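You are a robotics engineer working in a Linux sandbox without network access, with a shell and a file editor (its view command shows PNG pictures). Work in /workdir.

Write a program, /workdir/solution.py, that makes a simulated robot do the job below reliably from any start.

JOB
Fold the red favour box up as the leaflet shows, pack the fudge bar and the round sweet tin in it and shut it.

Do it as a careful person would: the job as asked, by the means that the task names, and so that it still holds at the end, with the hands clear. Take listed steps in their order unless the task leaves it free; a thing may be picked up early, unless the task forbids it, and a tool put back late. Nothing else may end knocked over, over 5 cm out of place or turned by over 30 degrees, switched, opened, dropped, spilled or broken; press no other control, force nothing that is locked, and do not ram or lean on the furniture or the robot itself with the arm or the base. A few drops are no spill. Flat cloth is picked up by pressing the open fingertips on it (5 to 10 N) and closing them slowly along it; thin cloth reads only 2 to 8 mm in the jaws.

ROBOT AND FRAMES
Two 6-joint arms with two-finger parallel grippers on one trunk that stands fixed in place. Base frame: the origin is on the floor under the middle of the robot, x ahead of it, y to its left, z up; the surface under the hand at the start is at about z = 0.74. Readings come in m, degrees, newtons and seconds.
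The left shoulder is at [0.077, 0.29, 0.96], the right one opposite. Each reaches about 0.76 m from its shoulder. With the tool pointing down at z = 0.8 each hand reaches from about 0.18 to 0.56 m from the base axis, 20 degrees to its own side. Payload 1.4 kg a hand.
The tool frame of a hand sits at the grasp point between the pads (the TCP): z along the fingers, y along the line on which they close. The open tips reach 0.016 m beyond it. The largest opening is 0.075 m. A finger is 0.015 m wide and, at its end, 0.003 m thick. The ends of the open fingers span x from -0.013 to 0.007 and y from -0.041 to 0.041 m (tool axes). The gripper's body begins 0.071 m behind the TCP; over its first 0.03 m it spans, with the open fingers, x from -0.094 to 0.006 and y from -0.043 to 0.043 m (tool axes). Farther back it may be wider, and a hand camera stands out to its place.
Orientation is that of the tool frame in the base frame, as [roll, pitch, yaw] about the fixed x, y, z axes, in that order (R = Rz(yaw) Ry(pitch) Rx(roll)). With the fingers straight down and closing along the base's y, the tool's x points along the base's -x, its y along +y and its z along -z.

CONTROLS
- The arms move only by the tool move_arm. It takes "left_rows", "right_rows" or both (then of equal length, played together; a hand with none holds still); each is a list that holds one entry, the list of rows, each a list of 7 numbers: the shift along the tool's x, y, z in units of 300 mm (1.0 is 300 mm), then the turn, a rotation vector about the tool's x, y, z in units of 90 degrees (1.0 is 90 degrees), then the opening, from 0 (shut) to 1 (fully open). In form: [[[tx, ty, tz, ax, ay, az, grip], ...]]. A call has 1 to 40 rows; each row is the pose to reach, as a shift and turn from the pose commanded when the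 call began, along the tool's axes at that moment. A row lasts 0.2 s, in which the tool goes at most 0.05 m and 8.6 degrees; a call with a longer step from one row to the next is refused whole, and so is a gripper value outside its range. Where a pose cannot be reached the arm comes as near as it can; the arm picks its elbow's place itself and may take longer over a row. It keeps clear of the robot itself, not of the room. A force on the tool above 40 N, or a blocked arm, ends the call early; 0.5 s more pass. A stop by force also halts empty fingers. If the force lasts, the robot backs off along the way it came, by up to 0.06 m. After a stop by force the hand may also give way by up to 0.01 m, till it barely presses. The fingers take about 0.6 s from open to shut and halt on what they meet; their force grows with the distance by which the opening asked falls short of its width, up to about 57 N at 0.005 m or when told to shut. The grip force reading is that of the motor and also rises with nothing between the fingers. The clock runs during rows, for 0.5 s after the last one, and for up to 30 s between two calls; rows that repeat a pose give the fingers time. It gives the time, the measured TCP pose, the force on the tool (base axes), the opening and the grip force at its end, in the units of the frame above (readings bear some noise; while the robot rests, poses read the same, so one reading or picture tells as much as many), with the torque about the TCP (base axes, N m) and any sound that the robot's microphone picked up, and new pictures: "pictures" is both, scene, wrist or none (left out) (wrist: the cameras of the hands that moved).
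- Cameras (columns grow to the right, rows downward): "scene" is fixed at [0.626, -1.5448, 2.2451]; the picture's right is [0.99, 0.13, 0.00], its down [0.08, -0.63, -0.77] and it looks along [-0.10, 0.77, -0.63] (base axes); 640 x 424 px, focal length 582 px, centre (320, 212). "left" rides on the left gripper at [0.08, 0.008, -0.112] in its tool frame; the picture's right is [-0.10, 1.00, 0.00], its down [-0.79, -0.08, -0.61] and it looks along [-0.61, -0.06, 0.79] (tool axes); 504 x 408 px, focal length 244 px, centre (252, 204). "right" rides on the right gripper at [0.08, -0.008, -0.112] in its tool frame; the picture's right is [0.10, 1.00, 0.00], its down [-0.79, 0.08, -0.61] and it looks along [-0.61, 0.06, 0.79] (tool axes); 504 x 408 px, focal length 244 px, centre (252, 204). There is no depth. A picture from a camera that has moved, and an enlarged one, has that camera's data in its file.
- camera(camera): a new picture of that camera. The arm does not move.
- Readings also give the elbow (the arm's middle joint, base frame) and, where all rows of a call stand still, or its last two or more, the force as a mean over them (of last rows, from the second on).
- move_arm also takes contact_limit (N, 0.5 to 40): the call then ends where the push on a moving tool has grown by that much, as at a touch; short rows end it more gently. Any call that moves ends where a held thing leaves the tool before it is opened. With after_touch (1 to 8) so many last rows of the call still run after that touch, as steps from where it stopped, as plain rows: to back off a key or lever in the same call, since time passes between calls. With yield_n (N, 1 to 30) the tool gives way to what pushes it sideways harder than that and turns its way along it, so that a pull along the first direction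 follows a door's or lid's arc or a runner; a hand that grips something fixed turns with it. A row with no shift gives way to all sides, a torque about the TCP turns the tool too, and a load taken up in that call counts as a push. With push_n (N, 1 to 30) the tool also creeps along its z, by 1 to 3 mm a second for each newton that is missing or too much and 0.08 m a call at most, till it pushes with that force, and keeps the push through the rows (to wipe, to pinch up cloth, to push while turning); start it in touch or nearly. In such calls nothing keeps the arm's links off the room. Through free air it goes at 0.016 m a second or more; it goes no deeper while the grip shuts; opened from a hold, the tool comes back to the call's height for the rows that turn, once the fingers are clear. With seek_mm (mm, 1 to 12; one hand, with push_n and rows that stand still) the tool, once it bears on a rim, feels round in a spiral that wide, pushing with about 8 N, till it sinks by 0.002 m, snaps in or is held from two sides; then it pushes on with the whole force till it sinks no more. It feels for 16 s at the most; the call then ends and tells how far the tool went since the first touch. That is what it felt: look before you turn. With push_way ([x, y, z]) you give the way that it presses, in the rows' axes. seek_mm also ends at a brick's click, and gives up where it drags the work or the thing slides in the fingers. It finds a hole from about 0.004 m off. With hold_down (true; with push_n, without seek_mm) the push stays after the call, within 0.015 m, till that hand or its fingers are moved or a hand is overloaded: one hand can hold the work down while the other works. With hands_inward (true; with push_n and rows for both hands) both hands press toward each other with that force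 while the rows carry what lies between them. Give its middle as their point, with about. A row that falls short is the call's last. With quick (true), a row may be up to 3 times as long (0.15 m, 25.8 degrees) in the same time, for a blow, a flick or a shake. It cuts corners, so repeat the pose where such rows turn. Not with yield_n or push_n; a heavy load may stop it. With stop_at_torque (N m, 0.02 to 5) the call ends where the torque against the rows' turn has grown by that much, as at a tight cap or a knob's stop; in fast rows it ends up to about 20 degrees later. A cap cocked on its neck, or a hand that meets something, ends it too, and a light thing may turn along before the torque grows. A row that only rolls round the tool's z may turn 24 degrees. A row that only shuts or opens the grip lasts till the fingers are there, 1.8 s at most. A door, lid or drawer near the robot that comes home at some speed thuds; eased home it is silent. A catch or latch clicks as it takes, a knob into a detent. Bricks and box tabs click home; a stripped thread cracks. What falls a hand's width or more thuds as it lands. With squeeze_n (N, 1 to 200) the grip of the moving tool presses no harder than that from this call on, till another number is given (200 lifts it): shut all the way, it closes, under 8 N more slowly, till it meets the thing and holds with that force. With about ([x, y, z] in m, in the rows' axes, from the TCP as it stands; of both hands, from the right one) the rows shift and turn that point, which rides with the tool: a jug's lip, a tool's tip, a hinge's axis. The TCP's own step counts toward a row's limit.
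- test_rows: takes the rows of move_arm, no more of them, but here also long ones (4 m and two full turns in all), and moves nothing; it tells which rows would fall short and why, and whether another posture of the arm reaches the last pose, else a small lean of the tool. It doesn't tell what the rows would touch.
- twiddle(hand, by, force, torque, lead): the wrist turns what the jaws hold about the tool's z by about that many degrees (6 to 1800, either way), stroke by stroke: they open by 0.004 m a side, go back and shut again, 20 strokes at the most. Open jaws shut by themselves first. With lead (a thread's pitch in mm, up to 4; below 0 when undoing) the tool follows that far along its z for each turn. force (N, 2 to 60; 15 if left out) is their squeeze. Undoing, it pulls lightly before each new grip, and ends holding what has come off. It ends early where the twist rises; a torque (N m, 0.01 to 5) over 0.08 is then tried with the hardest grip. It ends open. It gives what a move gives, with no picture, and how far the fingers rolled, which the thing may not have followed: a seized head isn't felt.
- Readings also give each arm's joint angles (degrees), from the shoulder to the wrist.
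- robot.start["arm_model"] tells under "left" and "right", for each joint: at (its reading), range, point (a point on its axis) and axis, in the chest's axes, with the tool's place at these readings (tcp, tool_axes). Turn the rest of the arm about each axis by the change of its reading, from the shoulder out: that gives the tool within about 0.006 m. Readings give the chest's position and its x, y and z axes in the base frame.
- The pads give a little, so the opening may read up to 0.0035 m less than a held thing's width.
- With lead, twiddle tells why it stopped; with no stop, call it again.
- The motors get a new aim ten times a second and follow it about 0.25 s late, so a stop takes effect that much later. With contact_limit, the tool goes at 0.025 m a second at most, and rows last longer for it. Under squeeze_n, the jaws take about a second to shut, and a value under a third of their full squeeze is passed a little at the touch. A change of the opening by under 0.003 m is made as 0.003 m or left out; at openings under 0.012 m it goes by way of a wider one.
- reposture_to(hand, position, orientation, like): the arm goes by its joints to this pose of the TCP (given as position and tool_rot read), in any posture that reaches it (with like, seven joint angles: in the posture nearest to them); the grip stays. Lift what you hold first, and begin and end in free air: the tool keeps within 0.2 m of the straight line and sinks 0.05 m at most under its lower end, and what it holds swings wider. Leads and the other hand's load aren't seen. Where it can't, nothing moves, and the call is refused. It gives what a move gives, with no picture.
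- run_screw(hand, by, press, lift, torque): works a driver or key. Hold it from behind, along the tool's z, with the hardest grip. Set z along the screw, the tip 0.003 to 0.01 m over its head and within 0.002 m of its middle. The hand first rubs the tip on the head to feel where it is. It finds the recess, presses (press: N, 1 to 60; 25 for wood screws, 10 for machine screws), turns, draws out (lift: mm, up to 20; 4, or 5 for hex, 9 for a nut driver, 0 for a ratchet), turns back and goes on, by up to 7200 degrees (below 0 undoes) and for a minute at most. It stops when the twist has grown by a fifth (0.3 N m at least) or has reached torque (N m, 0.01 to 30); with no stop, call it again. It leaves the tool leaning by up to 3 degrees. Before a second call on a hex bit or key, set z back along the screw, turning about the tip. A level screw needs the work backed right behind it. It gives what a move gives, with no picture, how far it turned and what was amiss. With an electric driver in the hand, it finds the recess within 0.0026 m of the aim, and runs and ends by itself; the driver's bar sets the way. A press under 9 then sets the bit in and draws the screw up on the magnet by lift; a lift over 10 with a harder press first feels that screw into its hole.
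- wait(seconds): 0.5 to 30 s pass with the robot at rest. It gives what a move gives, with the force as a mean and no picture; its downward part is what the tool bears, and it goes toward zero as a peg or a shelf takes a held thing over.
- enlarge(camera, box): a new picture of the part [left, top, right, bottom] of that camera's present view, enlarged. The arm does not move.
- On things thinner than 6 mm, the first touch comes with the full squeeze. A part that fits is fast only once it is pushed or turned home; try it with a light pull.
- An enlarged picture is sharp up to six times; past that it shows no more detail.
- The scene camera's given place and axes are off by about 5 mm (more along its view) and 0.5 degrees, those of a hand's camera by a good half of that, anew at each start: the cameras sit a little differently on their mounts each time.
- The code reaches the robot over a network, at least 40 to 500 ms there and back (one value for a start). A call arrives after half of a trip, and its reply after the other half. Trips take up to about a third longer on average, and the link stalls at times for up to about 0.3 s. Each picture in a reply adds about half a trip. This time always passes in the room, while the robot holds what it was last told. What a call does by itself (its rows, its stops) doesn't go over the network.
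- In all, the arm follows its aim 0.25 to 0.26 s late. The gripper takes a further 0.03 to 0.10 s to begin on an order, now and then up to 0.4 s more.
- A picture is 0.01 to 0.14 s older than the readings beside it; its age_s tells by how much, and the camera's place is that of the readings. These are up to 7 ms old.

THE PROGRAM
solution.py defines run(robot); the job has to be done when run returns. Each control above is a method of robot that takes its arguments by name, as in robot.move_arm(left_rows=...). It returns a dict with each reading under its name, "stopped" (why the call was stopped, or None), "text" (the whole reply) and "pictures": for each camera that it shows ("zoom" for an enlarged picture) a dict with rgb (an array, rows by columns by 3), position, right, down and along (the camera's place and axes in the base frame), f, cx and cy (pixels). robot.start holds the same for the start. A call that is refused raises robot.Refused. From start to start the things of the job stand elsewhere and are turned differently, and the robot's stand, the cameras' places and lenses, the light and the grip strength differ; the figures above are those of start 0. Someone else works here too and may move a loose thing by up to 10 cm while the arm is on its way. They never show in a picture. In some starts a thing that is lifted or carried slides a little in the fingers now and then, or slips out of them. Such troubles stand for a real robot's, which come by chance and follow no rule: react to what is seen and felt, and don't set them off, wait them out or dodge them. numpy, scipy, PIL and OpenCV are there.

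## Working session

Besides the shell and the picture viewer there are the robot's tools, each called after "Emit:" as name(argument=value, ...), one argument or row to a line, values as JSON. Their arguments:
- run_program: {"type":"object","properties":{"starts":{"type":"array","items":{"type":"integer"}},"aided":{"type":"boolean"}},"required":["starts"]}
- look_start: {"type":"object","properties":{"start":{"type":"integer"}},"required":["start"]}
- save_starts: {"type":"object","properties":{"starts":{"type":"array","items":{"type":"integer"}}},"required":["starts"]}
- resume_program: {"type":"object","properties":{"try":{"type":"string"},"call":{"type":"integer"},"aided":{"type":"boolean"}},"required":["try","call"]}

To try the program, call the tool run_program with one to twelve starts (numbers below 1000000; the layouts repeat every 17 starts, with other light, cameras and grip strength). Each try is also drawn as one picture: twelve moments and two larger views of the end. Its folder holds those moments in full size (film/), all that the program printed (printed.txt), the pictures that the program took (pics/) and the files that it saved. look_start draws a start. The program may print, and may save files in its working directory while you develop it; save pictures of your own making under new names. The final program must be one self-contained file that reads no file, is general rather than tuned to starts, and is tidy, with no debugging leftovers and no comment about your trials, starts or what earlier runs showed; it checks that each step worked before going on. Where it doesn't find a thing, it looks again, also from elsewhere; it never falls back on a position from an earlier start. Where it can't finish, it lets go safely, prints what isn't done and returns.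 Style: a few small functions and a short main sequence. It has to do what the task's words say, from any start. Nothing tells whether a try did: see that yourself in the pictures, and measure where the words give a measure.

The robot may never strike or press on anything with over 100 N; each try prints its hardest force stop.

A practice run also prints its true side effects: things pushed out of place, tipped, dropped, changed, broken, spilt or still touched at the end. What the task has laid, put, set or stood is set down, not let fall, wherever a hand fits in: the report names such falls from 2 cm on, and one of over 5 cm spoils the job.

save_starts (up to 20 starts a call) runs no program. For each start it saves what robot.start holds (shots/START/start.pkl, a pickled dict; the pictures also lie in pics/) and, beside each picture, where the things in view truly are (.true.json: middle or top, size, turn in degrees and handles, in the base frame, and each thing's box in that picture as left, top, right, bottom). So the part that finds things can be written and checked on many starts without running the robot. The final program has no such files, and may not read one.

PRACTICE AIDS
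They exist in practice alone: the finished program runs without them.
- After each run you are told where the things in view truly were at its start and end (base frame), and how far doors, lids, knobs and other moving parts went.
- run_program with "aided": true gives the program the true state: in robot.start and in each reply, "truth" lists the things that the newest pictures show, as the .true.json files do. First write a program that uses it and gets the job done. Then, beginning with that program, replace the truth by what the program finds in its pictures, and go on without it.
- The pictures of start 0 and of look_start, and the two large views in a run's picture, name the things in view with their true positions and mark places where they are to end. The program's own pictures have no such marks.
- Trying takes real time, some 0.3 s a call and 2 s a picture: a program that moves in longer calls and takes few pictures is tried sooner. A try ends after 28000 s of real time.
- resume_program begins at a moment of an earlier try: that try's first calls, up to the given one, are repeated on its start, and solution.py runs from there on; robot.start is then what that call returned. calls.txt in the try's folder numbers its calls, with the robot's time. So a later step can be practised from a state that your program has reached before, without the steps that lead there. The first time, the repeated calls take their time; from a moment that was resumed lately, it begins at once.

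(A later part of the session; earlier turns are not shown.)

```bash
cd /workdir/dev; cat src/c_*.py src/h_*.py
```

```text
# ---------------------------------------------------------------- moving the arms

STIFFNESS = np.array([400, 400, 400, 22, 15, 15])
SLACK = np.array([0.05, 0.25, 0.2, 0.5, 0.55, 0.5])
JOINT_MARGIN = np.array([20, 20, 32, 20, 35, 15])
IMPOSSIBLE = 1e4
ATTITUDES = np.array([spin(Z, side) @ spin(Y, 180 - tilt) @ spin(Z, roll + side) for tilt in range(0, 100, 12)
                      for side in np.arange(0, 360, 360 / max(1, round(30 * sin(tilt)))) for roll in range(0, 360, 20)])


class Step(NamedTuple):
    """A pose for the tool, or several to choose from, with the force that a point of the tool is to exert there."""

    pose: np.ndarray
    jaws: float = 0
    force: np.ndarray = np.zeros(3)
    point: np.ndarray = TIP * Z
    panels: dict = None
    touching: bool = False
    holding: bool = False


def tips_at(place, attitudes=ATTITUDES):
    """Tool poses that have the fingertips' middle at this place."""
    return pose(place) @ attitudes @ pose(-TIP * Z)


def closing_along(axis, tolerance=0):
    """The attitudes in which the jaws close along this axis."""
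    if tolerance:
        return ATTITUDES[abs(ATTITUDES[:, :3, 1] @ axis) > cos(tolerance)]
    along = np.cross(axis, Z + 0.01 * X)
    return np.concatenate([hand_at((0, 0, 0), along, np.cross(way, along), (0, 0, 0)) @ spin(Y, np.arange(0, 360, 4))
                           for way in (axis, -axis)])


def in_short_steps(start, goals):
    """These poses and jaw widths, with more put in where one row could not go so far."""
    steps = []
    for T, width in goals:
        parts = 1 + int(max(norm((T - start)[:3, 3]) / 0.048, norm(turn_of(inv(start) @ T)) / 8.3))
        steps += [(blend(start, T, (i + 1) / parts), width) for i in range(parts)]
        start = T
    return steps


def distance_to_panel(name, poses, points):
    """How far these points are from a panel at one pose, or at any of several."""
    points = apply(inv(poses).reshape(-1, 4, 4), points)
    return np.hypot(beside(name, points).clip(0), points[..., 2]).min(0) - CARD / 2


class Arm:
    """One arm. It takes true tool poses and allows for its errors, its joints' friction and their softness."""

    def __init__(self, rig, hand):
        self.rig, self.hand = rig, hand
        self.side = 1 if hand == "right" else -1
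        self.jaws, self.has_box = self.width, False
        self.load, self.grasp, self.makeshift = None, None, False
        self.restart()

    def restart(self):
        self.command, self.aim = self.reading(), self.joints
        self.slack, self.preload = np.zeros(6), np.zeros(6)

    def synchronise(self):
        """Tell the robot the present pose outright, so that rows count from a known command."""
        self.command = self.reading()
        with suppress(Failed):
            self.rig.call("reposture_to", hand=self.hand, position=self.command[:3, 3].tolist(),
                          orientation=list(self.rig.readings[self.hand + "_tool_rot"]))

    def reading(self):
        readings = self.rig.readings
        turn = Rotation.from_euler("xyz", readings[self.hand + "_tool_rot"], degrees=True)
        return pose(readings[self.hand + "_position"], turn.as_rotvec(degrees=True))

    @property
    def other(self):
        return self.rig.right if self is self.rig.left else self.rig.left

    @property
    def width(self):
        return self.rig.readings[self.hand + "_gripper_width"]

    @property
    def joints(self):
        return joints_for(self.hand, self.reading())

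    def links(self, joints):
        return self.rig.tracker.links(self.hand, joints)

    @property
    def tool(self):
        return self.links(self.joints)[-1]

    @property
    def goal(self):
        return self.links(self.aim)[-1]

    def solve(self, T, rounds=4):
        """The motor angles at which the tool is truly at T."""
        joints = joints_for(self.hand, T)
        for _ in range(rounds):
            offset = inv(self.links(joints)[..., -1, :, :]) @ link_poses(self.hand, joints)[..., -1, :, :]
            joints = joints_for(self.hand, T @ offset)
        return joints

    def move(self, *steps, pace=0.02, **options):
        """Go through these steps in straight lines."""
        rows, before = [], self.goal
        for step in steps:
            start, end = self.solve(np.array([before, step.pose]))
            preload = np.degrees(joint_torques(link_poses(self.hand, end), apply(step.pose, step.point), step.force) / STIFFNESS)
            way = max(norm((step.pose - before)[:3, 3]), 0.003 * abs(end - start).max())
            for share in np.linspace(0, 1, 2 + int(way / pace))[1:]:
                rows.append((self.solve(blend(before, step.pose, share)), self.preload + share * (preload - self.preload),
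                             self.jaws + share * (step.jaws - self.jaws)))
            before, self.preload, self.jaws = step.pose, preload, step.jaws
        self.follow(rows, **options)

    def grip_lightly(self, step, force):
        """Close the jaws with this force, and wait till they have come to rest."""
        self.move(step, squeeze_n=force)
        for _ in range(8):
            before = self.width
            self.move(step, step)
            if before - self.width < 0.001:
                break

    def bear_down(self, step, force):
        """Press down with this force, by feel, and return what has to be asked for to get it."""
        self.move(step._replace(force=0 * Z), step._replace(force=-0.6 * force * Z))
        force -= np.clip(self.rig.readings[self.hand + "_ft_force"][2] - 0.6 * force, -4, 14)
        self.move(step._replace(force=-force * Z))
        return force

    def trim(self):
        """Make up for what the joints fell short of their aim."""
        miss = self.aim - self.joints
        self.preload = self.preload + miss
        self.slack = np.clip(self.slack + 2 * miss, -SLACK, SLACK)
        self.follow([(self.aim, self.preload, self.jaws)])

    def follow(self, rows, **options):
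        """Run rows of joint angles, joint preload and jaw width."""
        steps = []
        for joints, preload, width in rows:
            self.slack, self.aim = np.clip(self.slack + 4 * (joints - self.aim), -SLACK, SLACK), joints
            steps.append((pose_in_range(self.hand, joints + self.slack + preload), width))
        while steps:
            steps = in_short_steps(self.command, steps)
            rows = [np.r_[D[:3, 3] / 0.3, turn_of(D) / 90, np.clip(width / JAWS, 0, 1)].tolist()
                    for T, width in steps[:40] for D in [inv(self.command) @ T]]
            reply = self.rig.call("move_arm", **{self.hand + "_rows": [rows]}, **options)
            lost = re.search(r"row (\d+).*left the tool", reply["text"])
            short = re.search(r"row (\d+).*short by ([\d.]+) m", reply["text"])
            if short:
                self.synchronise()
            elif reply["stopped"]:
                self.command, self.other.command = self.reading(), self.other.reading()
            if self.load and (lost or abs(self.width - SIZES[self.load][1]) > 0.007):
                self.lose_load()
            if lost:
                self.other.follow([(self.other.aim, self.other.preload, self.other.jaws)])
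                steps = steps[min(int(lost[1]), len(steps) - 1):]
            elif short and float(short[2]) < 0.03:
                steps = steps[int(short[1]):]
            elif short or reply["stopped"]:
                self.restart()
                raise Failed(f"the {self.hand} hand was stopped on its way")
            else:
                self.command, steps = steps[len(rows) - 1][0], steps[len(rows):]

    def lose_load(self):
        name, self.load = self.load, None
        self.restart()
        self.rig.room.things[name] = pose((*self.tool[:2, 3], TABLE + SIZES[name][2]))
        raise Failed(f"the {name} is not in the hand")

    def gaps(self, links, width, panels):
        """How far each ball of this arm is from the card, and from the other arm and the room."""
        big = BALL_RADIUS > 0.005
        others = hull(self.other.links(self.other.joints), self.other.width)[big]
        balls = hull(links, self.width if self.load else width).reshape(-1, 3)
        card = [distance_to_panel(name, T, balls) for name, T in (panels or self.rig.panels()).items()]
        berth = np.resize(0.03 - BALL_MARGIN, len(balls))
        hard = [(cdist(balls, others) - (BALL_RADIUS + BALL_BERTH)[big]).min(1) - np.resize(BALL_BERTH, len(balls)),
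                balls[:, 2] - TABLE, self.rig.room.gap(balls, berth) - berth]
        return np.reshape([np.min(card, 0), np.min(hard, 0)], (2, -1, len(BALL_RADIUS))) - BALL_RADIUS

    def strain(self, step):
        """The joint angles for each pose of a step, and its costs: in the joints, near card and near hard things."""
        poses = (pose(-0.003 * unit(step.force) * (not step.holding)) @ step.pose).reshape(-1, 4, 4)
        joints = joints_for(self.hand, poses)
        links = link_poses(self.hand, joints)
        give = np.degrees(joint_torques(links, apply(poses, step.point), step.force) / STIFFNESS)
        motors = self.solve(poses, 1) + give
        play = (np.minimum(motors - LOWEST, HIGHEST - motors) / JOINT_MARGIN).min(1)
        costs = np.zeros((3, len(joints)))
        costs[0] = np.where(play > 0, 60 * (1 - play).clip(0)**4 + (give**2).sum(1) / 30, IMPOSSIBLE)
        gaps = self.gaps(links[play > 0], max(step.jaws, CARD), step.panels)
        costs[1, play > 0] = 600 * (gaps[0].min(1) < -0.0025)
        gaps[0] += step.touching * abs(BALL_SIDE) * BALL_MARGIN
        costs[1:, play > 0] += [[30], [300]] * ((BALL_MARGIN - gaps) / (BALL_MARGIN + 0.002)).max(2).clip(0)**4
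        return joints, costs

    def plan(self, *steps, limit=IMPOSSIBLE):
        """These steps with one pose of each, chosen so that the arm is at ease all the way and turns little."""
        total, before, trail = np.zeros(1), self.aim[None], []
        for step in steps:
            joints, costs = self.strain(step)
            good = np.flatnonzero(costs.sum(0) < IMPOSSIBLE)
            turn = cdist(joints[good], before, "sqeuclidean") / (25 if trail else 150)**2
            ways = total + turn + turn**2 / 2
            if step.holding and trail:
                ways[good[:, None] != trail[-1][1]] = np.inf
            total, before = ways.min(1) + costs.sum(0)[good], joints[good]
            if not (total < limit).any():
                raise Failed(f"the {self.hand} hand cannot reach its work")
            trail.append((step, good, ways.argmin(1)))
        best, chosen = total.argmin(), []
        for step, good, source in reversed(trail):
            chosen.insert(0, step._replace(pose=step.pose.reshape(-1, 4, 4)[good[best]]))
            best = source[best]
        return chosen

    def clearance(self, joints, width):
        """How far each ball, swollen at the fingertips by a load, is from anything at each of these motor angles."""
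        return self.gaps(self.links(joints), width, None).min(0) - 0.025 * bool(self.load) * (BALL_RADIUS < 0.003)

    def sweep_of(self, joints, turns):
        """How far the fastest part of the arm goes for these turns of its joints."""
        a, b = (hull(link_poses(self.hand, joints + share * turns), 0) for share in (0, 0.01))
        return 100 * norm(b - a, axis=-1).max(-1)

    def line(self, a, b, spacing):
        return np.linspace(a, b, 2 + int(self.sweep_of((a + b) / 2, b - a) / spacing))[1:]

    def escape(self, joints, width):
        """Small steps that lead from these motor angles away from everything near."""
        way, turn = [joints], np.zeros(6)
        while len(way) < 16:
            turns = turn + RANDOM.normal(0, (0.3, 0.5, 0.7, 1.2, 1.2, 2), (80, 6))
            turns *= 0.008 / self.sweep_of(way[-1], turns)[:, None]
            options = np.r_[way[-1:], np.clip(way[-1] + turns, LOWEST, HIGHEST)]
            room = self.clearance(options, width)
            best = np.exp(-room / 0.006).sum(1).argmin()
            if best == 0 or room[0].min() > 0.03:
                break
            turn = options[best] - way[-1]
            way.append(options[best])
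        return way

    def route(self, a, b, width):
        """A short way through free air between two sets of motor angles."""
        least = min(0.025, self.clearance(np.array([a, b]), width).min() - 0.003)

        def near(joints):
            shift = RANDOM.normal((0, 0, 0.06), 0.07)
            return np.clip(joints_for(self.hand, pose(shift) @ link_poses(self.hand, joints)[-1]), LOWEST, HIGHEST)

        def through(stops, spacing):
            return np.concatenate([self.line(*ends, spacing) for ends in zip([a, *stops], [*stops, b])])

        for count in (1, 60, 600):
            ways = [[]] + [[near(a + RANDOM.random(6) * (b - a))] for _ in range(count)]
            ways += [[near(a), near(b)] for _ in range(count)]
            for stops in sorted(ways[:1] if count == 1 else ways, key=lambda stops: len(through(stops, 0.02))):
                if all(self.clearance(through(stops, spacing), width).min() > least for spacing in (0.08, 0.015)):
                    return through(stops, 0.022)
        raise Failed(f"there is no free way for the {self.hand} hand")

    def travel(self, step):
        """Go to a step's pose through free air."""
        end = self.solve(step.pose).clip(LOWEST, HIGHEST)
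        if norm((self.links(end)[-1] - step.pose)[:3, 3]) > 0.012:
            raise Failed(f"the {self.hand} hand cannot reach its place")
        room = self.clearance(np.r_[[self.aim], self.line(self.aim, end, 0.01)], max(self.jaws, step.jaws))
        direct = (room > np.minimum(room[0], room[-1]).clip(0.008, 0.028) - 0.003).all()
        leave, arrive = ([self.aim], [end]) if direct else (self.escape(self.aim, self.jaws), self.escape(end, step.jaws))
        narrow = min(self.jaws, step.jaws)
        legs = ((leave[::-2][::-1], self.jaws), ([leave[-1], *self.route(leave[-1], arrive[-1], narrow)], narrow),
                ([*arrive[::-2], end], step.jaws))
        self.jaws, self.preload = step.jaws, np.zeros(6)
        self.follow([(joints, self.preload, width) for way, width in legs for joints in way])
        if norm((self.reading() - self.command)[:3, 3]) > 0.009:
            self.synchronise()
            self.follow([(end, self.preload, self.jaws)])

    def begin(self, *steps):
        """Plan these steps, travel to the first and return the others."""
        first, *others = self.plan(*steps)
        self.travel(first)
        return others



# ---------------------------------------------------------------- packing

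def seen_in_box(arm, name):
    """Look down into the box for a pale patch that the other thing does not account for, and note how it lies."""
    rig, (other,) = arm.rig, set(GOODS) - {name}
    watch(arm, apply(rig.box, mm(0, -60, 270)), apply(rig.box, 0.06 * Y), point=rig.tracker.mounts[arm.hand][:3, 3])
    view = rig.view(arm.hand)
    grid = apply(rig.box, level_grid((rig.room.things[name][2, 3] - TABLE) * Z, 0.08, 0.002) * (1, 0.7, 1))
    pale = rectify(view, rig.tracker.camera(view, rig.tracker.state), ~view.red, grid) > 0.5
    pale = ndimage.median_filter(pale, 7) & (rig.room.gap_to(other, grid) > 0.012)
    if pale.mean() < 0.04:
        return False
    along = np.linalg.eigh(np.cov(grid[pale].T))[1][:, -1]
    rig.room.things[name] = pose(grid[pale].mean(0), bearing(along[1], along[0]) * Z)
    return True


def reach_to(arm, places):
    return norm((places - FOOT[arm.hand])[..., :2], axis=-1)


def places_in_box(rig, name):
    """Poses that a thing may have in the box: beside the other thing or, if that lies in the way, on it."""
    other, = set(GOODS) - {name}
    place = rig.box @ pose((-0.036 * np.sign((inv(rig.box) @ rig.room.things[other])[0, 3]), 0.002, CARD / 2))
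    height = SIZES[name][2] + SIZES[other][2] * (rig.room.gap_to(other, place[:3, 3]) < 0.027)
    return place @ pose(height * Z) @ spin(Z, (78, 90, 102, 258, 270, 282) if name == "fudge bar" else range(0, 360, 30))


def places_at_hand(arm):
    """Poses for the load on the nearest bare spot of the table that is in easy reach and clear of the box's last place."""
    room, spots = arm.rig.room, PLAN[::2, ::2].reshape(-1, 3)
    free = np.min([room.gap(spots), room.to_edge[cell_of(spots)], 0.66 - reach_to(arm, spots), spots[:, 0] - 0.2,
                   norm((spots - np.mean(SHUT_ZONE[:2], 0))[:, :2], axis=1) - 0.13], 0)
    spot = spots[(norm(spots - arm.tool[:3, 3], axis=1) - 10 * free.clip(max=0.08)).argmin()]
    return pose(spot + SIZES[arm.load] * Z) @ spin(Z, range(0, 360, 15))


def lowering(poses, height, jaws):
    return [Step(pose(above * Z) @ poses, jaws, holding=True) for above in (height, 0)]


def plan_grip(arm, name):
    """Steps to hover over a thing and to get round it: in a grip that also does in the box, or else in any."""
    rig, (length, width, height) = arm.rig, SIZES[name]
    grips = tips_at((0.005 - height) * Z, closing_along(Y)[closing_along(Y)[:, 2, 2] < -cos(52)])
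    puts = lowering(places_in_box(rig, name)[:, None] @ grips, 0.085, width + 0.014)
    costs = sum(arm.strain(step)[1].sum(0) for step in puts).reshape(-1, len(grips)).min(0)
    picks = rig.room.things[name] @ spin(Z, range(0, 180, 180 if length > width else 10))
    ends = pose(np.outer((-0.5, 0, 0.5), (length - width) * X) + 0.003 * Z)[:, None]
    choices = [grips[costs < costs.min() + 10], *((ends @ spin(Z, (-skew, skew))).reshape(-1, 1, 4, 4) @ grips for skew in (1, 20, 38, 43))]
    for choice in choices:
        with suppress(Failed):
            arm.makeshift = choice is not choices[0]
            return arm.plan(*lowering(picks[:, None] @ choice.reshape(-1, 4, 4), 0.055, JAWS), limit=110)
    raise Failed(f"the {name} cannot be gripped where it lies")


def pick_up(arm, name):
    """Take a thing in a light grip and lift it."""
    rig = arm.rig
    above, grip = plan_grip(arm, name)
    planned = rig.room.things[name]
    arm.travel(above)
    rig.sight(name, planned[:3, 3], 0.06)
    moved = inv(planned) @ rig.room.things[name]
    if norm(moved[:3, 3]) > 0.02 or abs(moved[0, 1]) > sin(10):
        raise Failed(f"the {name} has moved")
    grip = planned @ pose(moved[:3, 3], ((turn_of(moved)[2] + 90) % 180 - 90) * Z) @ inv(planned) @ grip.pose
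    for height in (0.025, 0):
        arm.move(Step(pose(height * Z) @ grip, JAWS))
        arm.trim()
    arm.grip_lightly(Step(grip), SQUEEZE[name])
    arm.load, arm.grasp = name, inv(pose(rig.room.things[name][:3, 3], bearing(-grip[0, 1], grip[1, 1]) * Z)) @ grip
    arm.grasp[1, 3] = 0
    arm.move(Step(pose(0.04 * Z) @ grip))


def set_down(arm, places):
    """Set the load down at one of these poses, and lift the hand off it."""
    over, down = approach(arm, *lowering(places @ arm.grasp, 0.085, 0))
    arm.move(over, Step(pose(0.015 * Z) @ down.pose))
    arm.trim()
    arm.move(Step(down.pose, 0, -2 * Z), pace=0.004)
    arm.rig.room.things[arm.load] = down.pose @ inv(arm.grasp)
    arm.load, jaws = None, arm.width + 0.014
    arm.move(*(step._replace(jaws=jaws) for step in (down, down, over)), squeeze_n=200)


def bring_to_hand(arm, name):
    """Fetch a thing from the edge of the arm's reach, with the box out of the way."""
    if reach_to(arm, arm.rig.room.things[name][:3, 3]) > 0.645:
        if not arm.load:
            carry(arm.other, ASIDE_ZONE)
            locate(arm.rig, name)
            pick_up(arm, name)
        set_down(arm, places_at_hand(arm))


def pack(arm):
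    """Put the nearer of the goods that are still outside into the box; one that lies awkwardly is first brought to hand."""
    rig = arm.rig
    name = arm.load or min(rig.unpacked, key=lambda good: reach_to(arm, rig.room.things[good][:3, 3]))
    for hand in rig.arms:
        let_go(hand)
    stand_by(arm.other)
    rig.look()
    for _ in range(4):
        if not arm.load:
            if norm((rig.room.things[name] - rig.box)[:2, 3]) < 0.17 and seen_in_box(arm, name):
                return rig.unpacked.remove(name)
            locate(rig, name)
            pick_up(arm, name)
        set_down(arm, places_at_hand(arm) if arm.makeshift else places_in_box(rig, name))
    raise Failed(f"the {name} is not in the box")


# ---------------------------------------------------------------- the job

def clear_hands(rig):
    """Let go of the box and take the empty hands away from it."""
    for arm in sorted(rig.arms, key=lambda arm: arm.has_box):
        with suppress(Failed):
            let_go(arm)
        with suppress(Failed):
            if not arm.load:
                arm.move(Step(arm.tool, min(arm.width + 0.015, JAWS)), squeeze_n=200)
                stand_by(arm)


def attempt(rig, step, *arguments):
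    """Do a step; where it fails, stand back, look at the box anew and try again."""
    for tries_left in (4, 3, 2, 1, 0):
        try:
            return step(*arguments)
        except Failed as trouble:
            if not tries_left:
                raise
            print(f"Trying again: {trouble}.")
            clear_hands(rig)
            rig.expect({crease: min(rig.angle(crease), SPRUNG_BACK.get(crease, 90)) for crease in CREASES - rig.known.keys()})
            with suppress(Failed):
                rig.look(0.6, 0.3, 180)


def run(robot):
    rig = Rig(robot)
    left, right = rig.arms
    steps = [(survey, rig), (fold_front_wall, rig), (fold_back_wall, rig), (fold_all_ears, rig),
             (fold_side, right), (fold_side, left), (fold_wing, left), (fold_wing, right), (fold_tuck, rig),
             (bring_to_hand, right, "fudge bar"), (carry, right, SHUT_ZONE), (pack, right), (pack, right), (shut_lid, rig)]
    try:
        while steps:
            attempt(rig, *steps[0])
            del steps[0]
        print("The box is folded, packed and shut.")
    except Failed as trouble:
        print(f"Stopped, as {trouble}. Not done:", ", ".join(step.__name__.replace("_", " ") for step, *_ in steps))
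        with suppress(Failed):
            if right.load:
                set_down(right, rig.room.things[right.load])
    clear_hands(rig)
```

```bash
cd /workdir/dev; cut -c1-190 ../runs/068_start4/log.txt | sed -n '1,200p' | grep -v '^ *$' | awk 'NR>18' | head -90
```

```text
. 62 bear_down l 57 -69 -2 e -3 -2 -3 F -2 3 20 w74.5/0  
. 63 p_lightly l 57 -70 -1 e -3 -3 -2 F 1 0 13 w70.6/7  
. 64 p_lightly l 57 -70 -1 e -3 -3 -2 F 1 -1 15 w70.6/8  
. 65 het_front l 57 -71 -2 e -3 -4 -3 F -2 1 18 w69.5/10  
. 66 het_front l 56 -54 -8 e -4 5 -9 F 0 -5 10 w48.6/0 [350 166 -34] fw:11 
. 67 het_front l 60 -70 50 e 0 -3 -1 F -1 0 0 w74.9/0 [351 167 -34] 
+ 70 look ratchet_front 0.83  d -1 -2 0 fw:9/11
+ 74 look confirm 0.84  d 0 0 0
. 75 het_front l 57 -67 7 e -3 0 0 F 0 0 1 w74.9/0  
. 77 bear_down l 57 -69 -1 e -3 -2 -2 F -2 0 12 w74.9/0  
. 78 bear_down l 57 -70 -2 e -3 -3 -3 F -2 2 16 w74.9/0  
. 79 p_lightly l 57 -71 -1 e -3 -4 -2 F -1 -2 12 w68.0/8 [350 166 -34] 
. 80 p_lightly l 57 -71 -1 e -3 -4 -2 F 0 -1 11 w68.0/8  
. 81 het_front l 57 -73 -2 e -3 -6 -3 F 1 -3 20 w62.6/10  
. 82 het_front l 57 -61 -2 e -3 -2 -3 F 1 -6 15 w59.0/14 [351 168 -34] fw:62 
. 83 het_front l 61 -71 49 e 1 -4 -2 F -2 1 1 w74.9/0  fw:27 
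+ 86 look ratchet_front 0.67**  d -1 -1 0 fw:28/27
. 88 oop_front l 63 -93 9 e -4 -1 -1 F -3 2 1 w74.9/0  
. 89 oop_front l 70 -74 38 e 2 0 1 F 2 -2 0 w6.8/10 [355 176 -32 z1 t1] fw:61 
Trying again: the left hand has not got the front wall.
. 90 ear_hands l 72 -75 38 e 2 -1 1 F -1 0 -1 w22.0/0 [364 191 -31 z4 t2] fw:33 
. 92 ear_hands r 190 -376 237 e -1 0 -1 F 2 0 1 w74.9/0 [367 288 -32] 
+ 96 look attempt 0.75**  d -1 1 0 fw:33/34
+ 101 look confirm 0.67**  d -1 1 0
. 102 drag l -67 91 62 e 2 -3 1 F 1 0 -1 w0.0/44 [355 193 -30] 
+ 105 look drag 0.72  d 0 -1 0
+ 109 look confirm 0.66**  d -1 -1 0
. 110 drag l 6 50 61 e 2 0 0 F 0 -1 -1 w0.0/44 [361 168 -30] 
+ 113 look drag 0.73  d 0 0 0
. 115 oop_front l 66 -89 12 e -2 0 0 F -2 1 1 w74.9/0  
. 116 oop_front l 69 -73 34 e 1 0 0 F 4 -3 1 w6.5/6 [364 177 -29] fw:65 
Trying again: the left hand has not got the front wall.
. 117 ear_hands l 68 -74 34 e -1 -1 0 F 0 0 0 w21.2/0 [372 193 -28 z2 t1] fw:38 
. 119 ear_hands r 91 -271 238 e 1 1 0 F -2 -1 -1 w74.9/0 [377 203 -27] fw:34 
! 123 look attempt 0.74  d -1 -1 0 fw:74/34
+ 127 look take_hold 0.75*  d -1 -1 0
Trying again: the left hand cannot reach its work.
. 128 ear_hands l -144 109 237 e 0 -2 -1 F 1 2 1 w74.9/0  
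. 130 ear_hands r 60 -283 240 e 1 1 1 F 0 -1 -2 w74.9/0  
+ 134 look attempt 0.75  d -1 -1 0 fw:35/34
+ 139 look confirm 0.69**  d -1 -2 0
. 140 drag l -67 221 62 e 0 3 0 F -1 0 -2 w0.0/40 [374 144 -28] 
+ 143 look drag 0.74  d 0 -1 -1
. 145 oop_front l 67 -89 12 e -1 0 0 F -3 1 1 w74.5/0  
. 146 oop_front l 69 -72 33 e 1 1 0 F 3 -2 1 w5.8/6 [377 151 -27] fw:66 
Trying again: the left hand has not got the front wall.
. 147 ear_hands l 68 -72 33 e -1 0 -1 F 3 -2 0 w20.9/0 [385 171 -26 z2 t1] fw:37 
. 149 ear_hands r 97 -333 238 e -1 1 0 F 1 0 2 w74.9/0 [392 176 -25] fw:34 
! 153 look attempt 0.76  d -2 -1 0 fw:28/34
+ 158 look confirm 0.73  d -1 -2 0
. 159 drag l 67 221 59 e -1 2 -2 F 1 1 0 w0.0/44 [374 160 -24] 
+ 162 look drag 0.75  d -1 -2 -1
. 164 oop_front l 67 -90 13 e -1 -1 0 F -3 1 1 w74.9/0  
. 165 oop_front l 69 -73 33 e 1 0 0 F 3 -2 0 w5.4/7 [375 166 -23] fw:67 
! <run_path>.Failed: the left hand has not got the front wall
. 165  l 69 -73 33 e 1 0 0 F 3 -2 0 w5.4/7  
. 165  r 91 -380 239 e -2 -1 0 F 1 1 1 w74.9/0  
```

```bash
cd /workdir/runs; for s in 0 2 4 5 6 7 9 10; do echo s$s; grep -h 'oop_front' 068_start$s/log.txt | cut -c1-120 | head -4; done; sed -n '88,90p' $(ls -d 068_start4)/calls.txt | cut -c1-300; ls 068_start4 | head -20
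```

```text
s0
. 257 oop_front l 63 -87 17 e -5 -3 -1 F -1 0 1 w75.0/0  
. 258 oop_front l 69 -72 34 e 1 1 0 F -1 -1 -1 w2.1/57 [339 123 -80 z4 t2] fw:72 
s2
. 106 oop_front l 63 -84 19 e -5 1 2 F -2 0 1 w74.5/0  
. 107 oop_front l 69 -73 34 e 1 0 1 F 0 -1 0 w2.4/56 [356 252 -29] fw:74 
s4
. 88 oop_front l 63 -93 9 e -4 -1 -1 F -3 2 1 w74.9/0  
. 89 oop_front l 70 -74 38 e 2 0 1 F 2 -2 0 w6.8/10 [355 176 -32 z1 t1] fw:61 
. 115 oop_front l 66 -89 12 e -2 0 0 F -2 1 1 w74.9/0  
. 116 oop_front l 69 -73 34 e 1 0 0 F 4 -3 1 w6.5/6 [364 177 -29] fw:65 
s5
. 104 oop_front l 65 -88 15 e -3 0 1 F -2 1 0 w75.0/0  
. 105 oop_front l 70 -72 34 e 2 1 0 F 2 -2 0 w5.3/6 [332 181 -21] fw:67 
. 123 oop_front l 66 -89 10 e -2 1 0 F -2 2 1 w75.0/0  fw:34 
. 124 oop_front l 69 -71 34 e 1 2 0 F 3 -2 0 w2.3/54 [363 145 -19 z2 t1] fw:72 
s6
. 97 oop_front l 64 -88 17 e -4 -2 1 F -1 2 0 w74.9/0  
. 98 oop_front l 70 -72 34 e 2 1 1 F -1 -1 -1 w2.2/52 [386 182 -57 z2 t1] fw:73 
s7
. 141 oop_front l 60 -92 14 e -8 -5 -1 F 0 1 1 w75.0/0  
. 142 oop_front l 68 -73 34 e -1 0 0 F -2 -2 2 w2.2/52 [348 199 -81 z3 t2] fw:73 
s9
. 98 oop_front l 63 -90 15 e -4 -4 -1 F 0 1 0 w74.7/0  
. 99 oop_front l 70 -71 34 e 2 2 1 F -1 -2 1 w2.2/47 [399 224 -80 z3 t2] fw:72 
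s10
. 106 oop_front l 63 -83 17 e -5 0 -3 F -3 1 1 w75.0/0  
. 107 oop_front l 68 -73 34 e 0 0 0 F 0 0 -1 w2.2/58 [341 110 -62 z4 t2] fw:72 
88 128.8 s move_arm
89 133.2 s move_arm
90 134.0 s move_arm
calls.txt
film
film.png
log.txt
look0005.pkl
look0011.pkl
look0015.pkl
look0019.pkl
look0023.pkl
look0028.pkl
look0032.pkl
look0036.pkl
look0040.pkl
look0050.pkl
look0054.pkl
look0058.pkl
look0070.pkl
look0074.pkl
look0086.pkl
look0096.pkl
```

```bash
cd /workdir/dev; cat harness.py | head -150
```

```text
# ================= dev harness
import builtins,pickle,base64,zlib,traceback,time,sys,copy
from PIL import Image
np.set_printoptions(precision=1,suppress=True,linewidth=200)
_log=open('log.txt','w');DEV=dict(n=0,T={},k=0);CHEAT=0;FILM=SPLIT=()
def print(*a): builtins.print(*a,file=_log,flush=True)
def LOCAL(rig): return type(rig.robot).__name__=='Sim'
def abbr(n): return ''.join(w[0] for w in n.split())
def I(v): return ' '.join(str(int(round(x))) for x in v)
def caller(skip=('approach','begin','<genexpr>','watch','_look','_plan','_move')):
    f=sys._getframe(2)
    while f.f_code.co_name in skip: f=f.f_back
    return f.f_code.co_name
_call=Rig.call
def _logged(rig,control,**kw):
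    r=_call(rig,control,**kw);DEV['n']+=1
    for x in r.get('truth',[]): DEV['T'][x['name'].replace('red favour box ','')]=dict(x,n=DEV['n'])
    for l in r.get('text','').split('\n'):
        if l and not l.startswith(('clock','left_','right_','chest')) and not any(k in l for k in('joints allow','as was asked','its own','taken','so far')): print('!NOTE',DEV['n'],re.sub(r'; the commanded.*|\(the readings are.*|out of reach, approached as far as the arm can: row \d+|the force on the tool passed its limit','',l)[:150])
    for a in rig.arms:
        if a.hand+'_rows' in kw and re.search("short by|leant on",r['text']):
            K=a.links(a.joints);b=hull(K,a.width);g=np.min([norm(b-b.clip(*k),axis=-1) for k in TRUNK],0)-BALL_RADIUS;f=cdist(b,np.linspace(K[0,:3,3]-.03*Z,K[2,:3,3],20)).min(1)-BALL_RADIUS+(BALL_LINK<3);h=a.gaps(K,a.width,None)[1,0]
            print('!NEAR',*[f'{n} {v.min()*1000:.0f} L{BALL_LINK[v.argmin()]}({I(BALL_CENTRE[v.argmin()]*1000)})@{I(b[v.argmin()]*1000)};' for n,v in(('trunk',g),('self',f),('any',h))])
    if r.get('stopped') and LOCAL(rig): print('!STOP',r['stopped'])
    return r
Rig.call=_logged
def tbox():
    b=DEV['T']['red favour box'];return pose(b['centre'],b['yaw']*Z)
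def tang(c): return DEV['T'].get(c,{}).get('now',0)
def tstr(every=False):
    if 'red favour box' not in DEV['T']: return ''
    b=DEV['T']['red favour box'];old=DEV.setdefault('old',{});o=f"[{b['centre'][0]*1000:.0f} {b['centre'][1]*1000:.0f} {b['yaw']:.0f}"+(f" z{b['centre'][2]*1000-741.4:.0f} t{b.get('tilt')}]" if b.get('tilt') else ']')
    if not every and o==old.get('box'): o=''
    else: old['box']=o
    for c in CREASES:
        if abs(tang(c)-(0 if every else old.get(c,0)))>1.9 and not(every and 'r w' not in c[:0] and c[:4] in('left','righ') and 'wing' not in c and tang(c.split()[0]+' outer wall')>88): o+=f" {abbr(c)}:{tang(c):.0f}";old[c]=tang(c)
    return o
def estr(rig): return '('+I(rig.tracker.state[[0,1,5]]*(1000,1000,1))+') '+' '.join(f"{abbr(c)}:{rig.angle(c):.0f}" for c in CREASES if c not in rig.known)
def show(arm,tag='',pt=TIP*Z):
    rig=arm.rig;B=inv(rig.box);t=''
    if LOCAL(rig): t=' '.join(f"{a}/{abbr(b) if b in PANELS else b}={f:.0f}" for (a,b),f in rig.robot.touch.items() if f>.5 and a[0]==arm.hand[0].upper() and not(b=='front wall' and f>45));rig.robot.touch.clear()
    print('.',DEV['n'],tag,arm.hand[0],I(apply(B@arm.tool,pt)*1000),'e',I((apply(B@arm.tool,pt)-apply(B@arm.goal,pt))*1000),'F',I(B[:3,:3]@rig.readings[arm.hand+'_ft_force']),f"w{arm.width*1000:.1f}/{rig.readings[arm.hand+'_grip_force'] if not LOCAL(rig) else 0:.0f}",tstr(),t)
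def save(im,name=None):
    DEV['k']+=1;Image.fromarray(im).save(f"{name or 'z'}{DEV['k']}.png")
EYE=(.15,.55,.3)
def zoom(rig,at=(0,.03,.06),half=.2):
    if LOCAL(rig): save(rig.robot.view(apply(rig.box,np.add(at,EYE)),apply(rig.box,at),150*norm(EYE)/half))
_m=Arm.move
def _move(arm,*steps,**k):
    for part in [[s] for s in steps] if caller() in SPLIT else [steps]:
        try: _m(arm,*part,**k)
        finally:
            show(arm,caller()[-9:]+(' <'+I(-10*part[0].pose[:3,2]@arm.rig.box[:3,:3])+'|'+I(10*part[0].pose[:3,0]@arm.rig.box[:3,:3])+'>' if caller() in SPLIT else ''),part[-1].point)
            if caller() in FILM: zoom(arm.rig)
Arm.move=_move
_p=Arm.plan
def _plan(arm,*steps,**k):
    S=_p(arm,*steps,**k);c=[arm.strain(s)[1][:,0] for s in S]
    if np.max(c)>15: print('?' if np.max(c)<100 else '!','plan',caller(),arm.hand[0],*[f'{i}:'+''.join(f'{n}{v:.0f}' for n,v in zip('jch',r) if v>15) for i,r in enumerate(c) if r.max()>15])
    return S
Arm.plan=_plan
def digest(rgb): return zlib.crc32(np.ascontiguousarray(rgb[::7,::7]).tobytes())
_V=View.__init__
def _view(v,camera,picture,arms):
    _V(v,camera,picture,arms);DEV.setdefault('views',[]).append((camera,{k:digest(x) if k=='rgb' else x for k,x in picture.items()},arms))
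View.__init__=_view
def freeze(rig):
    return dict(dev=DEV,arms=[{k:v for k,v in a.__dict__.items() if k!='rig'} for a in rig.arms],tracker=rig.tracker.__dict__,room=dict(things=rig.room.things,lean=np.float16(rig.room.lean),to_edge=np.float16(rig.room.to_edge.clip(-.05,.1)),to_tall=np.float16(rig.room.to_tall.clip(-.1,.2))),
            rig={k:v for k,v in rig.__dict__.items() if k not in('robot','readings','left','right','arms','tracker','room')},readings={k:v for k,v in rig.readings.items() if k not in('pictures','truth','arm_model')})
_l=Rig.look;_f=Tracker.fit
def _fit(t,*a):
    r=_f(t,*a);DEV['fit']=r[2],r[3];DEV['nf']=DEV.get('nf',0)+1;return r
Tracker.fit=_fit
def _look(rig,*a,**k):
    st=freeze(rig);st.pop('room');st=copy.deepcopy(st);t=rig.tracker;err=views=None
    try: views=_l(rig,*a,**k)
    except Failed as e: err=e
    st.update(views=DEV.pop('views'),T=DEV['T'],after=t.state,caller=caller());pickle.dump(st,open(f"look{DEV['n']:04d}.pkl",'wb'))
    q=f"{DEV['fit'][1].sum()/max(1,DEV['fit'][0].sum()):.2f}"+'*'*(DEV.pop('nf')-1)
    if 'red favour box' not in DEV['T']: print('!' if err else '+',DEV['n'],'look',caller(),q,estr(rig))
    else:
        true=np.r_[tbox()[:2,3],turn_of(tbox())[2]];d=t.state[[0,1,5]]-true
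        if caller()=='look_round': DEV['off']=d*(1,1,0)
        d=(d-DEV['off'])*(1000,1000,1);bad=[c for c in CREASES if abs(rig.angle(c)-tang(c))>5 and DEV['T'].get(c,{}).get('n',0)>DEV['n']-3 and rig.known.get(c)!=90]
        wrong=err or bad or (abs(d)>(4,4,2)).any()
        print('!' if wrong else '+',DEV['n'],'look',caller(),q,'LOST'*bool(err),'d',I(d),*[f"{abbr(c)}:{rig.angle(c):.0f}/{tang(c):.0f}" for c in CREASES if c in bad or c in st['rig']['bent']])
        if CHEAT and wrong:
            views=views or [];t.__dict__.update(st['tracker']);t.state[[0,1,5]]=true+DEV['off'];rig.bent=set();err=None
            for c in CREASES:
                if c not in rig.known: t.state[slot(c)]=tang(c)
    for a in rig.arms:
        if norm(a.preload)<.01 and not a.has_box and norm((a.reading()-a.command)[:3,3])>.009: print('!SYNC',a.hand,I((a.reading()-a.command)[:3,3]*1000))
    if err: raise err
    return views
Rig.look=_look
def mark(rig,name):
    pickle.dump(freeze(rig),open(f'mark_{name}.pkl','wb'));print('MARK',name,DEV['n'],f"t={rig.readings['clock']:.0f}",tstr(True) or estr(rig))
    if LOCAL(rig): pickle.dump(rig.robot,open(f'sim_{name}.pkl','wb'))
def restore(robot,st):
    rig=Rig.__new__(Rig);rig.__dict__.update(st['rig']);rig.robot=robot;rig.readings=st['readings'];DEV.update(st['dev']);DEV['k']=0
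    rig.tracker=Tracker.__new__(Tracker);rig.tracker.__dict__.update(st['tracker']);rig.room=Room();rig.room.__dict__.update(st.get('room',{}))
    rig.left,rig.right=rig.arms=Arm.__new__(Arm),Arm.__new__(Arm)
    for a,d in zip(rig.arms,st['arms']): a.__dict__.update(d);a.rig=rig
    return rig
def run(robot):
    if RESUME:
        marks=pickle.loads(zlib.decompress(base64.b64decode(RESUME)))
        rig=restore(robot,min(marks,key=lambda m:sum(norm(np.subtract(m['readings'][k],robot.start[k])) for k in('left_position','right_position'))))
    else:
        rig=Rig(robot)
        for x in robot.start.get('truth',[]): DEV['T'][x['name'].replace('red favour box ','')]=x
    try: stages(rig)
    except Exception: print('!',(lambda t:t.strip().split(chr(10))[-1] if "Failed:" in t else t[-700:])(traceback.format_exc(-3)));show(rig.left);show(rig.right);zoom(rig)
_follow=Arm.follow
def _checked(arm,rows,**o):
    q=np.array([r[0] for r in rows]);m=np.minimum(q-LOWEST,HIGHEST-q).min(0)
    if m.min()<0: print('!LIMIT',arm.hand,m)
    return _follow(arm,rows,**o)
Arm.follow=_checked
_sight=Rig.sight;_survey=Room.survey
def _sighted(rig,name,centre,reach):
    x=lambda:DEV['T'].get({'sweet tin':'round sweet tin'}.get(name,name))
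    if LOCAL(rig):
        rig.call('wait',seconds=.5)
        if x(): rig.room.things[name]=pose(np.add(x()['centre'],SIZES[name]*Z/2)+DEV['off'],x()['yaw']*Z*(name=='fudge bar'))
        return
    o='MISSED'
    try:
        _sight(rig,name,centre,reach);T=rig.room.things[name];o=I(T[:3,3]*1000)
        if x(): o='d '+I((T[:3,3]-SIZES[name]*Z/2-x()['centre']-DEV['off'])*1000)+f" {(turn_of(T)[2]-x()['yaw']+90)%180-90:.0f}"*(name=='fudge bar')
    finally:
        print('!' if o=='MISSED' else '+',DEV['n'],'sight',name[:5],f"{DEV['score']:.2f}",o)
        pickle.dump(dict(freeze(rig),views=DEV.pop('views'),T=DEV['T'],after=rig.tracker.state,args=(name,centre,reach)),open(f"sight{DEV['n']:04d}.pkl",'wb'))
Rig.sight=_sighted
_best=best_outline
def best_outline(*a):
    r=_best(*a);DEV['score']=r[0]
    return r
def _surveyed(room,panels):
    if not LOCAL(sys._getframe(1).f_locals['rig']): return _survey(room,panels)
    room.__dict__.update(pickle.load(open('/workdir/dev/rooms.pkl','rb'))[START%17])
Room.survey=_surveyed
def where(rig,panel,*at):
    return I(1000*apply(inv(rig.box)@panel_poses(rig.robot.body('floor'),[tang(c) for c in CREASES])[panel],mm(*at,0)))
def ranges(arm,*steps):
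    C=np.array([arm.strain(s)[1] for s in steps]);ok=C[:,0]<IMPOSSIBLE
    print('M ok',*[f'{o.sum()}' for o in ok],'all',*[f"{I(-10*steps[1].pose[i,:3,2]@arm.rig.box[:3,:3])}|{I(10*steps[1].pose[i,:3,0]@arm.rig.box[:3,:3])}:{I(C[:,:,i].max(0))};" for i in np.flatnonzero(ok.sum(0)>=ok.sum(0).max())[::2]])
_sib=seen_in_box
def seen_in_box(arm,name):
```

```bash
cd /workdir; cp solution.py /tmp/sol_dev.py; cat > solution.py <<'E'
def run(robot):
    def g(*v):
        r=robot.move_arm(left_rows=[[[0,0,0,0,0,0,x] for x in v]])
        print(v,r['clock'],r['left_gripper_width'],r['left_grip_force'])
    print(robot.start['left_gripper_width'],robot.start['left_grip_force'])
    r=robot.wait(seconds=1);print(r['left_gripper_width'],r['left_grip_force'])
    g(0);g(0,0);g(.16,0);g(0)
E
cd dev; cat go.py | head -60; cat exp.py | head -60
```

```text
"""go.py real|local START[,START] stage,stage [from=mark[@rundir]] [set=code] [k=v sim options]"""
import sys,os,glob,zlib,base64,pickle,re,time
os.environ['OPENBLAS_NUM_THREADS']='1'
sys.path.insert(0,'/workdir/dev')
mode,starts,todo=sys.argv[1],sys.argv[2].split(','),sys.argv[3].split(',');opt=dict(a.split('=',1) for a in sys.argv[4:]);start=int(starts[0])
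frm=opt.pop('from',None);cols=int(opt.pop('cols',4));exp=opt.pop('exp','exp.py');show=opt.pop('v','.?!M');wd=opt.pop('wd',f'/tmp/loc{start}');res=''
if frm:
    M=[]
    for s in starts:
        if mode=='local': f=f'{wd}/mark_{frm}.pkl'
        else: f=sorted(glob.glob(f"/workdir/runs/{frm.split('@')[1] if '@' in frm else ''}*_start{s}/mark_{frm.split('@')[0]}.pkl"))[-1]
        M.append(pickle.load(open(f,'rb')))
        if mode=='real': print('resume try',f.split('/')[-2],'call',M[-1]['dev']['n'])
    res=base64.b64encode(zlib.compress(pickle.dumps(M))).decode()
src=''.join(open(f).read() for f in sorted(glob.glob('/workdir/dev/src/*.py')))+open('/workdir/dev/harness.py').read()+open('/workdir/dev/'+exp).read()+f'\nSTART={start}\nTODO={todo!r}\nRESUME={res!r}\n'+opt.pop('set','')+'\n'
if mode=='real': open('/workdir/solution.py','w').write(src);sys.exit()
import sim,util
os.makedirs(wd,exist_ok=True);os.chdir(wd)
for f in glob.glob('*.png')+glob.glob('look*'): os.remove(f)
open('prog.py','w').write(src);t0=time.time()
robot=pickle.load(open(f'sim_{frm}.pkl','rb')) if frm else sim.Sim(start,**{k:eval(v) for k,v in opt.items()})
G={};exec(compile(src,wd+'/prog.py','exec'),G);G['run'](robot)
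print(''.join(l for l in open('log.txt') if (l[0] in show or l[0] not in '.+?!M') and not re.match(r'\. \d+ (end_front|let_go)',l)),f'real {time.time()-t0:.0f}s')
f=sorted(glob.glob('z*.png'),key=lambda s:int(re.findall(r'\d+',s)[0]))
if f: util.montage(f,cols,'/workdir/pics/z.png')
def stages(rig):
    L,R=rig.arms
    S=dict(sur=(survey,rig),front=(fold_front_wall,rig),back=(fold_back_wall,rig),ears=(fold_all_ears,rig),sr=(fold_side,R),sl=(fold_side,L),wl=(fold_wing,L),wr=(fold_wing,R),tuck=(fold_tuck,rig),get=(bring_to_hand,R,'fudge bar'),toD=(carry,R,SHUT_ZONE),p1=(pack,R),p2=(pack,R),shut=(shut_lid,rig),end=(clear_hands,rig))
    K=list(S)
    for name in (K[K.index(TODO[0].split('-')[0]):K.index(TODO[0].split('-')[1])+1] if '-' in TODO[0] else TODO):
        step=S.get(name) or (globals()['st_'+name],rig)
        attempt(rig,*step) if RETRY and name not in ONCE else step[0](*step[1:])
        mark(rig,name)
RETRY=0;ONCE=()
def st_lock(rig):
    clear_hands(rig);s=rig.robot
    for h in FOOT: s.d.eq_active[s.m.equality(h).id]=1
    s.set_angles({'wall':90,'ear':90})
    for a in rig.arms: rig.known|=flap(a,90,90,90)|{"front wall": 90, "back wall": 90}
    rig.look()
def st_w88(rig):
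    rig.robot.set_angles({'wing':86});rig.expect({'left lid wing':88,'right lid wing':88});rig.look()
```

```bash
cd /workdir/dev; cut -c1-170 ../runs/068_start5/log.txt | awk '/MARK ears/{p=1} p' | head -64
```

```text
MARK ears 258 t=504 [339 167 -97] fw:83 bw:49 rfe:86 rbe:83 lfe:86 lbe:84
. 259 end_front l -54 -77 29 e 0 0 1 F -4 -3 17 w2.1/57  fw:76 
! 263 look confirm 0.69**  d 1 -3 -1 rfe:93/86
. 264 lip_under l -66 -74 58 e -5 2 -1 F 1 0 -1 w2.1/57 [339 174 -98 z26 t11] fw:68 low:4 
. 265 lip_under r 195 0 10 e 3 0 -4 F 5 1 2 w0.0/39 [337 179 -98 z23 t10] row:5 rwt:4 riw:3 
. 266 lip_under l -55 -80 30 e 0 -3 -1 F -3 0 2 w2.1/57 [335 168 -97] fw:77 row:21 rwt:9 riw:8 low:1 
. 267 aise_flap r 188 -1 55 e 1 -1 -3 F 1 0 2 w0.0/39  row:42 rwt:1 riw:1 
+ 270 look raise_flap 0.65**  d 1 -2 0 row:42/42 rwt:2/1 riw:1/1
. 271 let_go l -79 -84 80 e 0 2 3 F 1 -1 -1 w40.1/0  
+ 275 look take_hold 0.74  d 1 -2 0 fw:77/77
+ 279 look confirm 0.76  d 0 0 0
. 280 take_hold r 54 -73 31 e -1 1 1 F 1 0 3 w2.1/54  
. 281 end_front r 54 -63 31 e 0 3 -2 F 2 -2 9 w2.1/54 [339 168 -98] fw:90 
+ 285 look confirm 0.69**  d 1 -2 0
. 287 rop_walls l -110 -6 56 e -3 -3 -4 F 0 4 18 w74.5/0  bw:92 l:-1 rbe:88 lbe:88 
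. 288 let_go r 76 -67 81 e -1 -1 0 F -3 1 0 w40.1/0  
! 291 look prop_walls 0.88  d 0 -1 0 fw:91/90 bw:91/92 rbe:81/88 row:41/40
! plan roll_flap r 4:c16 5:h31 6:h109 7:h137 8:h128 9:h128 10:h163
+ 295 look confirm 0.89  d 0 -1 0
. 296 roll_flap r 97 0 11 e 0 0 1 F 0 0 2 w26.0/2  rfe:90 row:89 rwt:75 riw:88 
. 297 roll_flap r 105 1 11 e 0 1 -1 F -4 2 -1 w8.4/57  rwt:66 riw:113 
. 298 roke_down r 109 -1 6 e 5 -2 -5 F 0 0 23 w8.6/30  
. 299 roke_down r 111 -2 0 e 7 -3 -6 F 1 -1 28 w8.8/24  
. 300 roke_down r 111 -1 -6 e 7 -3 -6 F 1 -1 28 w8.8/20  rwt:70 riw:110 lfe:84 
. 301 roke_down r 112 -2 -9 e 7 -3 -3 F 2 -2 34 w8.8/20  
. 302 roke_down r 112 -2 -9 e 7 -3 -1 F 4 -3 39 w8.8/20  
. 303 roke_down r 112 -2 -9 e 8 -3 0 F 4 -4 39 w9.0/12  
!NOTE 304 stopped in row 2 (right hand):  at 40 N 
. 304 roke_down r 107 2 0 e 0 0 0 F 0 -1 17 w9.2/6  
. 305 roll_flap r 107 2 0 e 0 0 0 F 1 -1 16 w9.2/7  
. 306 roll_flap r 107 -2 82 e 2 -2 -10 F -2 1 -1 w44.5/0 [338 163 -97] fw:88 rfe:87 row:54 rwt:40 riw:66 lfe:78 lbe:81 
! 310 look confirm 0.80  d 0 -1 -1 lfe:84/78
. 312 atten_top r 107 -5 59 e 6 -5 -11 F 2 -2 19 w0.0/42 [338 163 -98] rfe:93 row:30 rwt:47 riw:81 
. 313 atten_top r 83 -15 83 e 2 -2 -5 F 0 0 -2 w0.0/42  rfe:86 rbe:85 row:36 rwt:41 riw:68 
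Trying again: the tabs of the right inner wall have not clicked home.
. 314 ear_hands l -72 -3 65 e 0 0 0 F 0 -1 4 w75.0/0  
. 316 ear_hands r 84 -14 82 e 0 1 0 F -1 -1 6 w14.7/0 [335 162 -98] fw:80 bw:60 row:32 rwt:43 riw:73 
! 320 look attempt 0.79  d 0 -1 0 fw:80/80 bw:59/60 rfe:89/86 rbe:83/82 row:34/39 rwt:47/40 riw:56/65 lfe:78/78 lbe:80/81
! 324 look take_hold 0.81  d 0 -1 0 rwt:47/40 riw:56/65
! 329 look confirm 0.81  d 0 -1 0 rwt:48/40 riw:58/65
. 330 take_hold l -57 -73 26 e -2 -1 -5 F -1 0 0 w2.1/57 [331 160 -98] rbe:82 row:39 rwt:40 riw:65 
. 331 end_front l -59 -73 23 e -2 -3 -3 F -1 -4 25 w2.1/57  fw:82 
!NOTE 333 stopped in row 11 (left hand):  at 42 N 
. 333 carry l -66 -82 25 e 0 0 0 F -4 -4 18 w2.1/56 [337 159 -96] fw:85 
Trying again: the left hand was stopped on its way.
. 334 ear_hands r 278 -41 232 e 0 0 0 F 1 1 1 w75.0/0  
. 336 let_go l -84 -82 75 e 1 4 -1 F 1 0 -1 w40.1/0  fw:80 
. 337 ear_hands l -84 -85 74 e 0 -3 -1 F 0 0 1 w55.0/0  
! 341 look attempt 0.84  d 1 -1 0 fw:79/80 bw:58/59 rfe:84/86 rbe:81/82 row:34/39 rwt:49/40 riw:57/65 lfe:77/78 lbe:80/81
! 345 look take_hold 0.81  d 1 -1 0 rwt:47/40 riw:59/65
! 349 look confirm 0.77  d 1 -1 0 rwt:46/40 riw:58/65
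. 350 take_hold r 54 -72 32 e -1 0 1 F 3 -2 1 w2.1/57 [337 161 -96] 
. 351 end_front r 55 -61 31 e 1 5 -2 F 2 -1 6 w2.1/57 [344 159 -97] fw:89 bw:58 
! 355 look confirm 0.70**  d 1 -1 0 rbe:77/82 rwt:46/40 riw:58/65
. 357 rop_walls l -110 -5 56 e -1 -2 -4 F 1 1 20 w74.8/0  bw:92 rbe:88 lbe:87 
. 358 let_go r 77 -68 80 e -1 0 0 F -3 1 0 w40.1/0  
! 361 look prop_walls 0.84  d 0 1 0 fw:92/90 bw:92/92 row:39/39 rwt:47/40 riw:59/65
? plan roll_flap r 4:c25 5:h35 6:h27 7:h21 8:h19 9:h19 10:h27
! 365 look confirm 0.88  d 1 -1 0 rwt:46/40 riw:59/65
. 366 roll_flap r 103 1 10 e 6 1 0 F 5 -2 3 w26.2/0 [344 159 -96] row:17 rwt:70 riw:112 
. 367 roll_flap r 104 2 11 e -1 2 -1 F -4 3 0 w2.1/57  rfe:91 rbe:90 row:21 rwt:67 riw:111 
. 368 roke_down r 108 -1 6 e 4 -4 -5 F 0 1 23 w2.3/30  
. 369 roke_down r 110 -1 0 e 6 -3 -5 F 1 -1 26 w2.7/24  fw:92 
. 370 roke_down r 111 -1 -3 e 7 -3 -4 F 1 -2 30 w2.7/24  riw:112 lfe:76 
```

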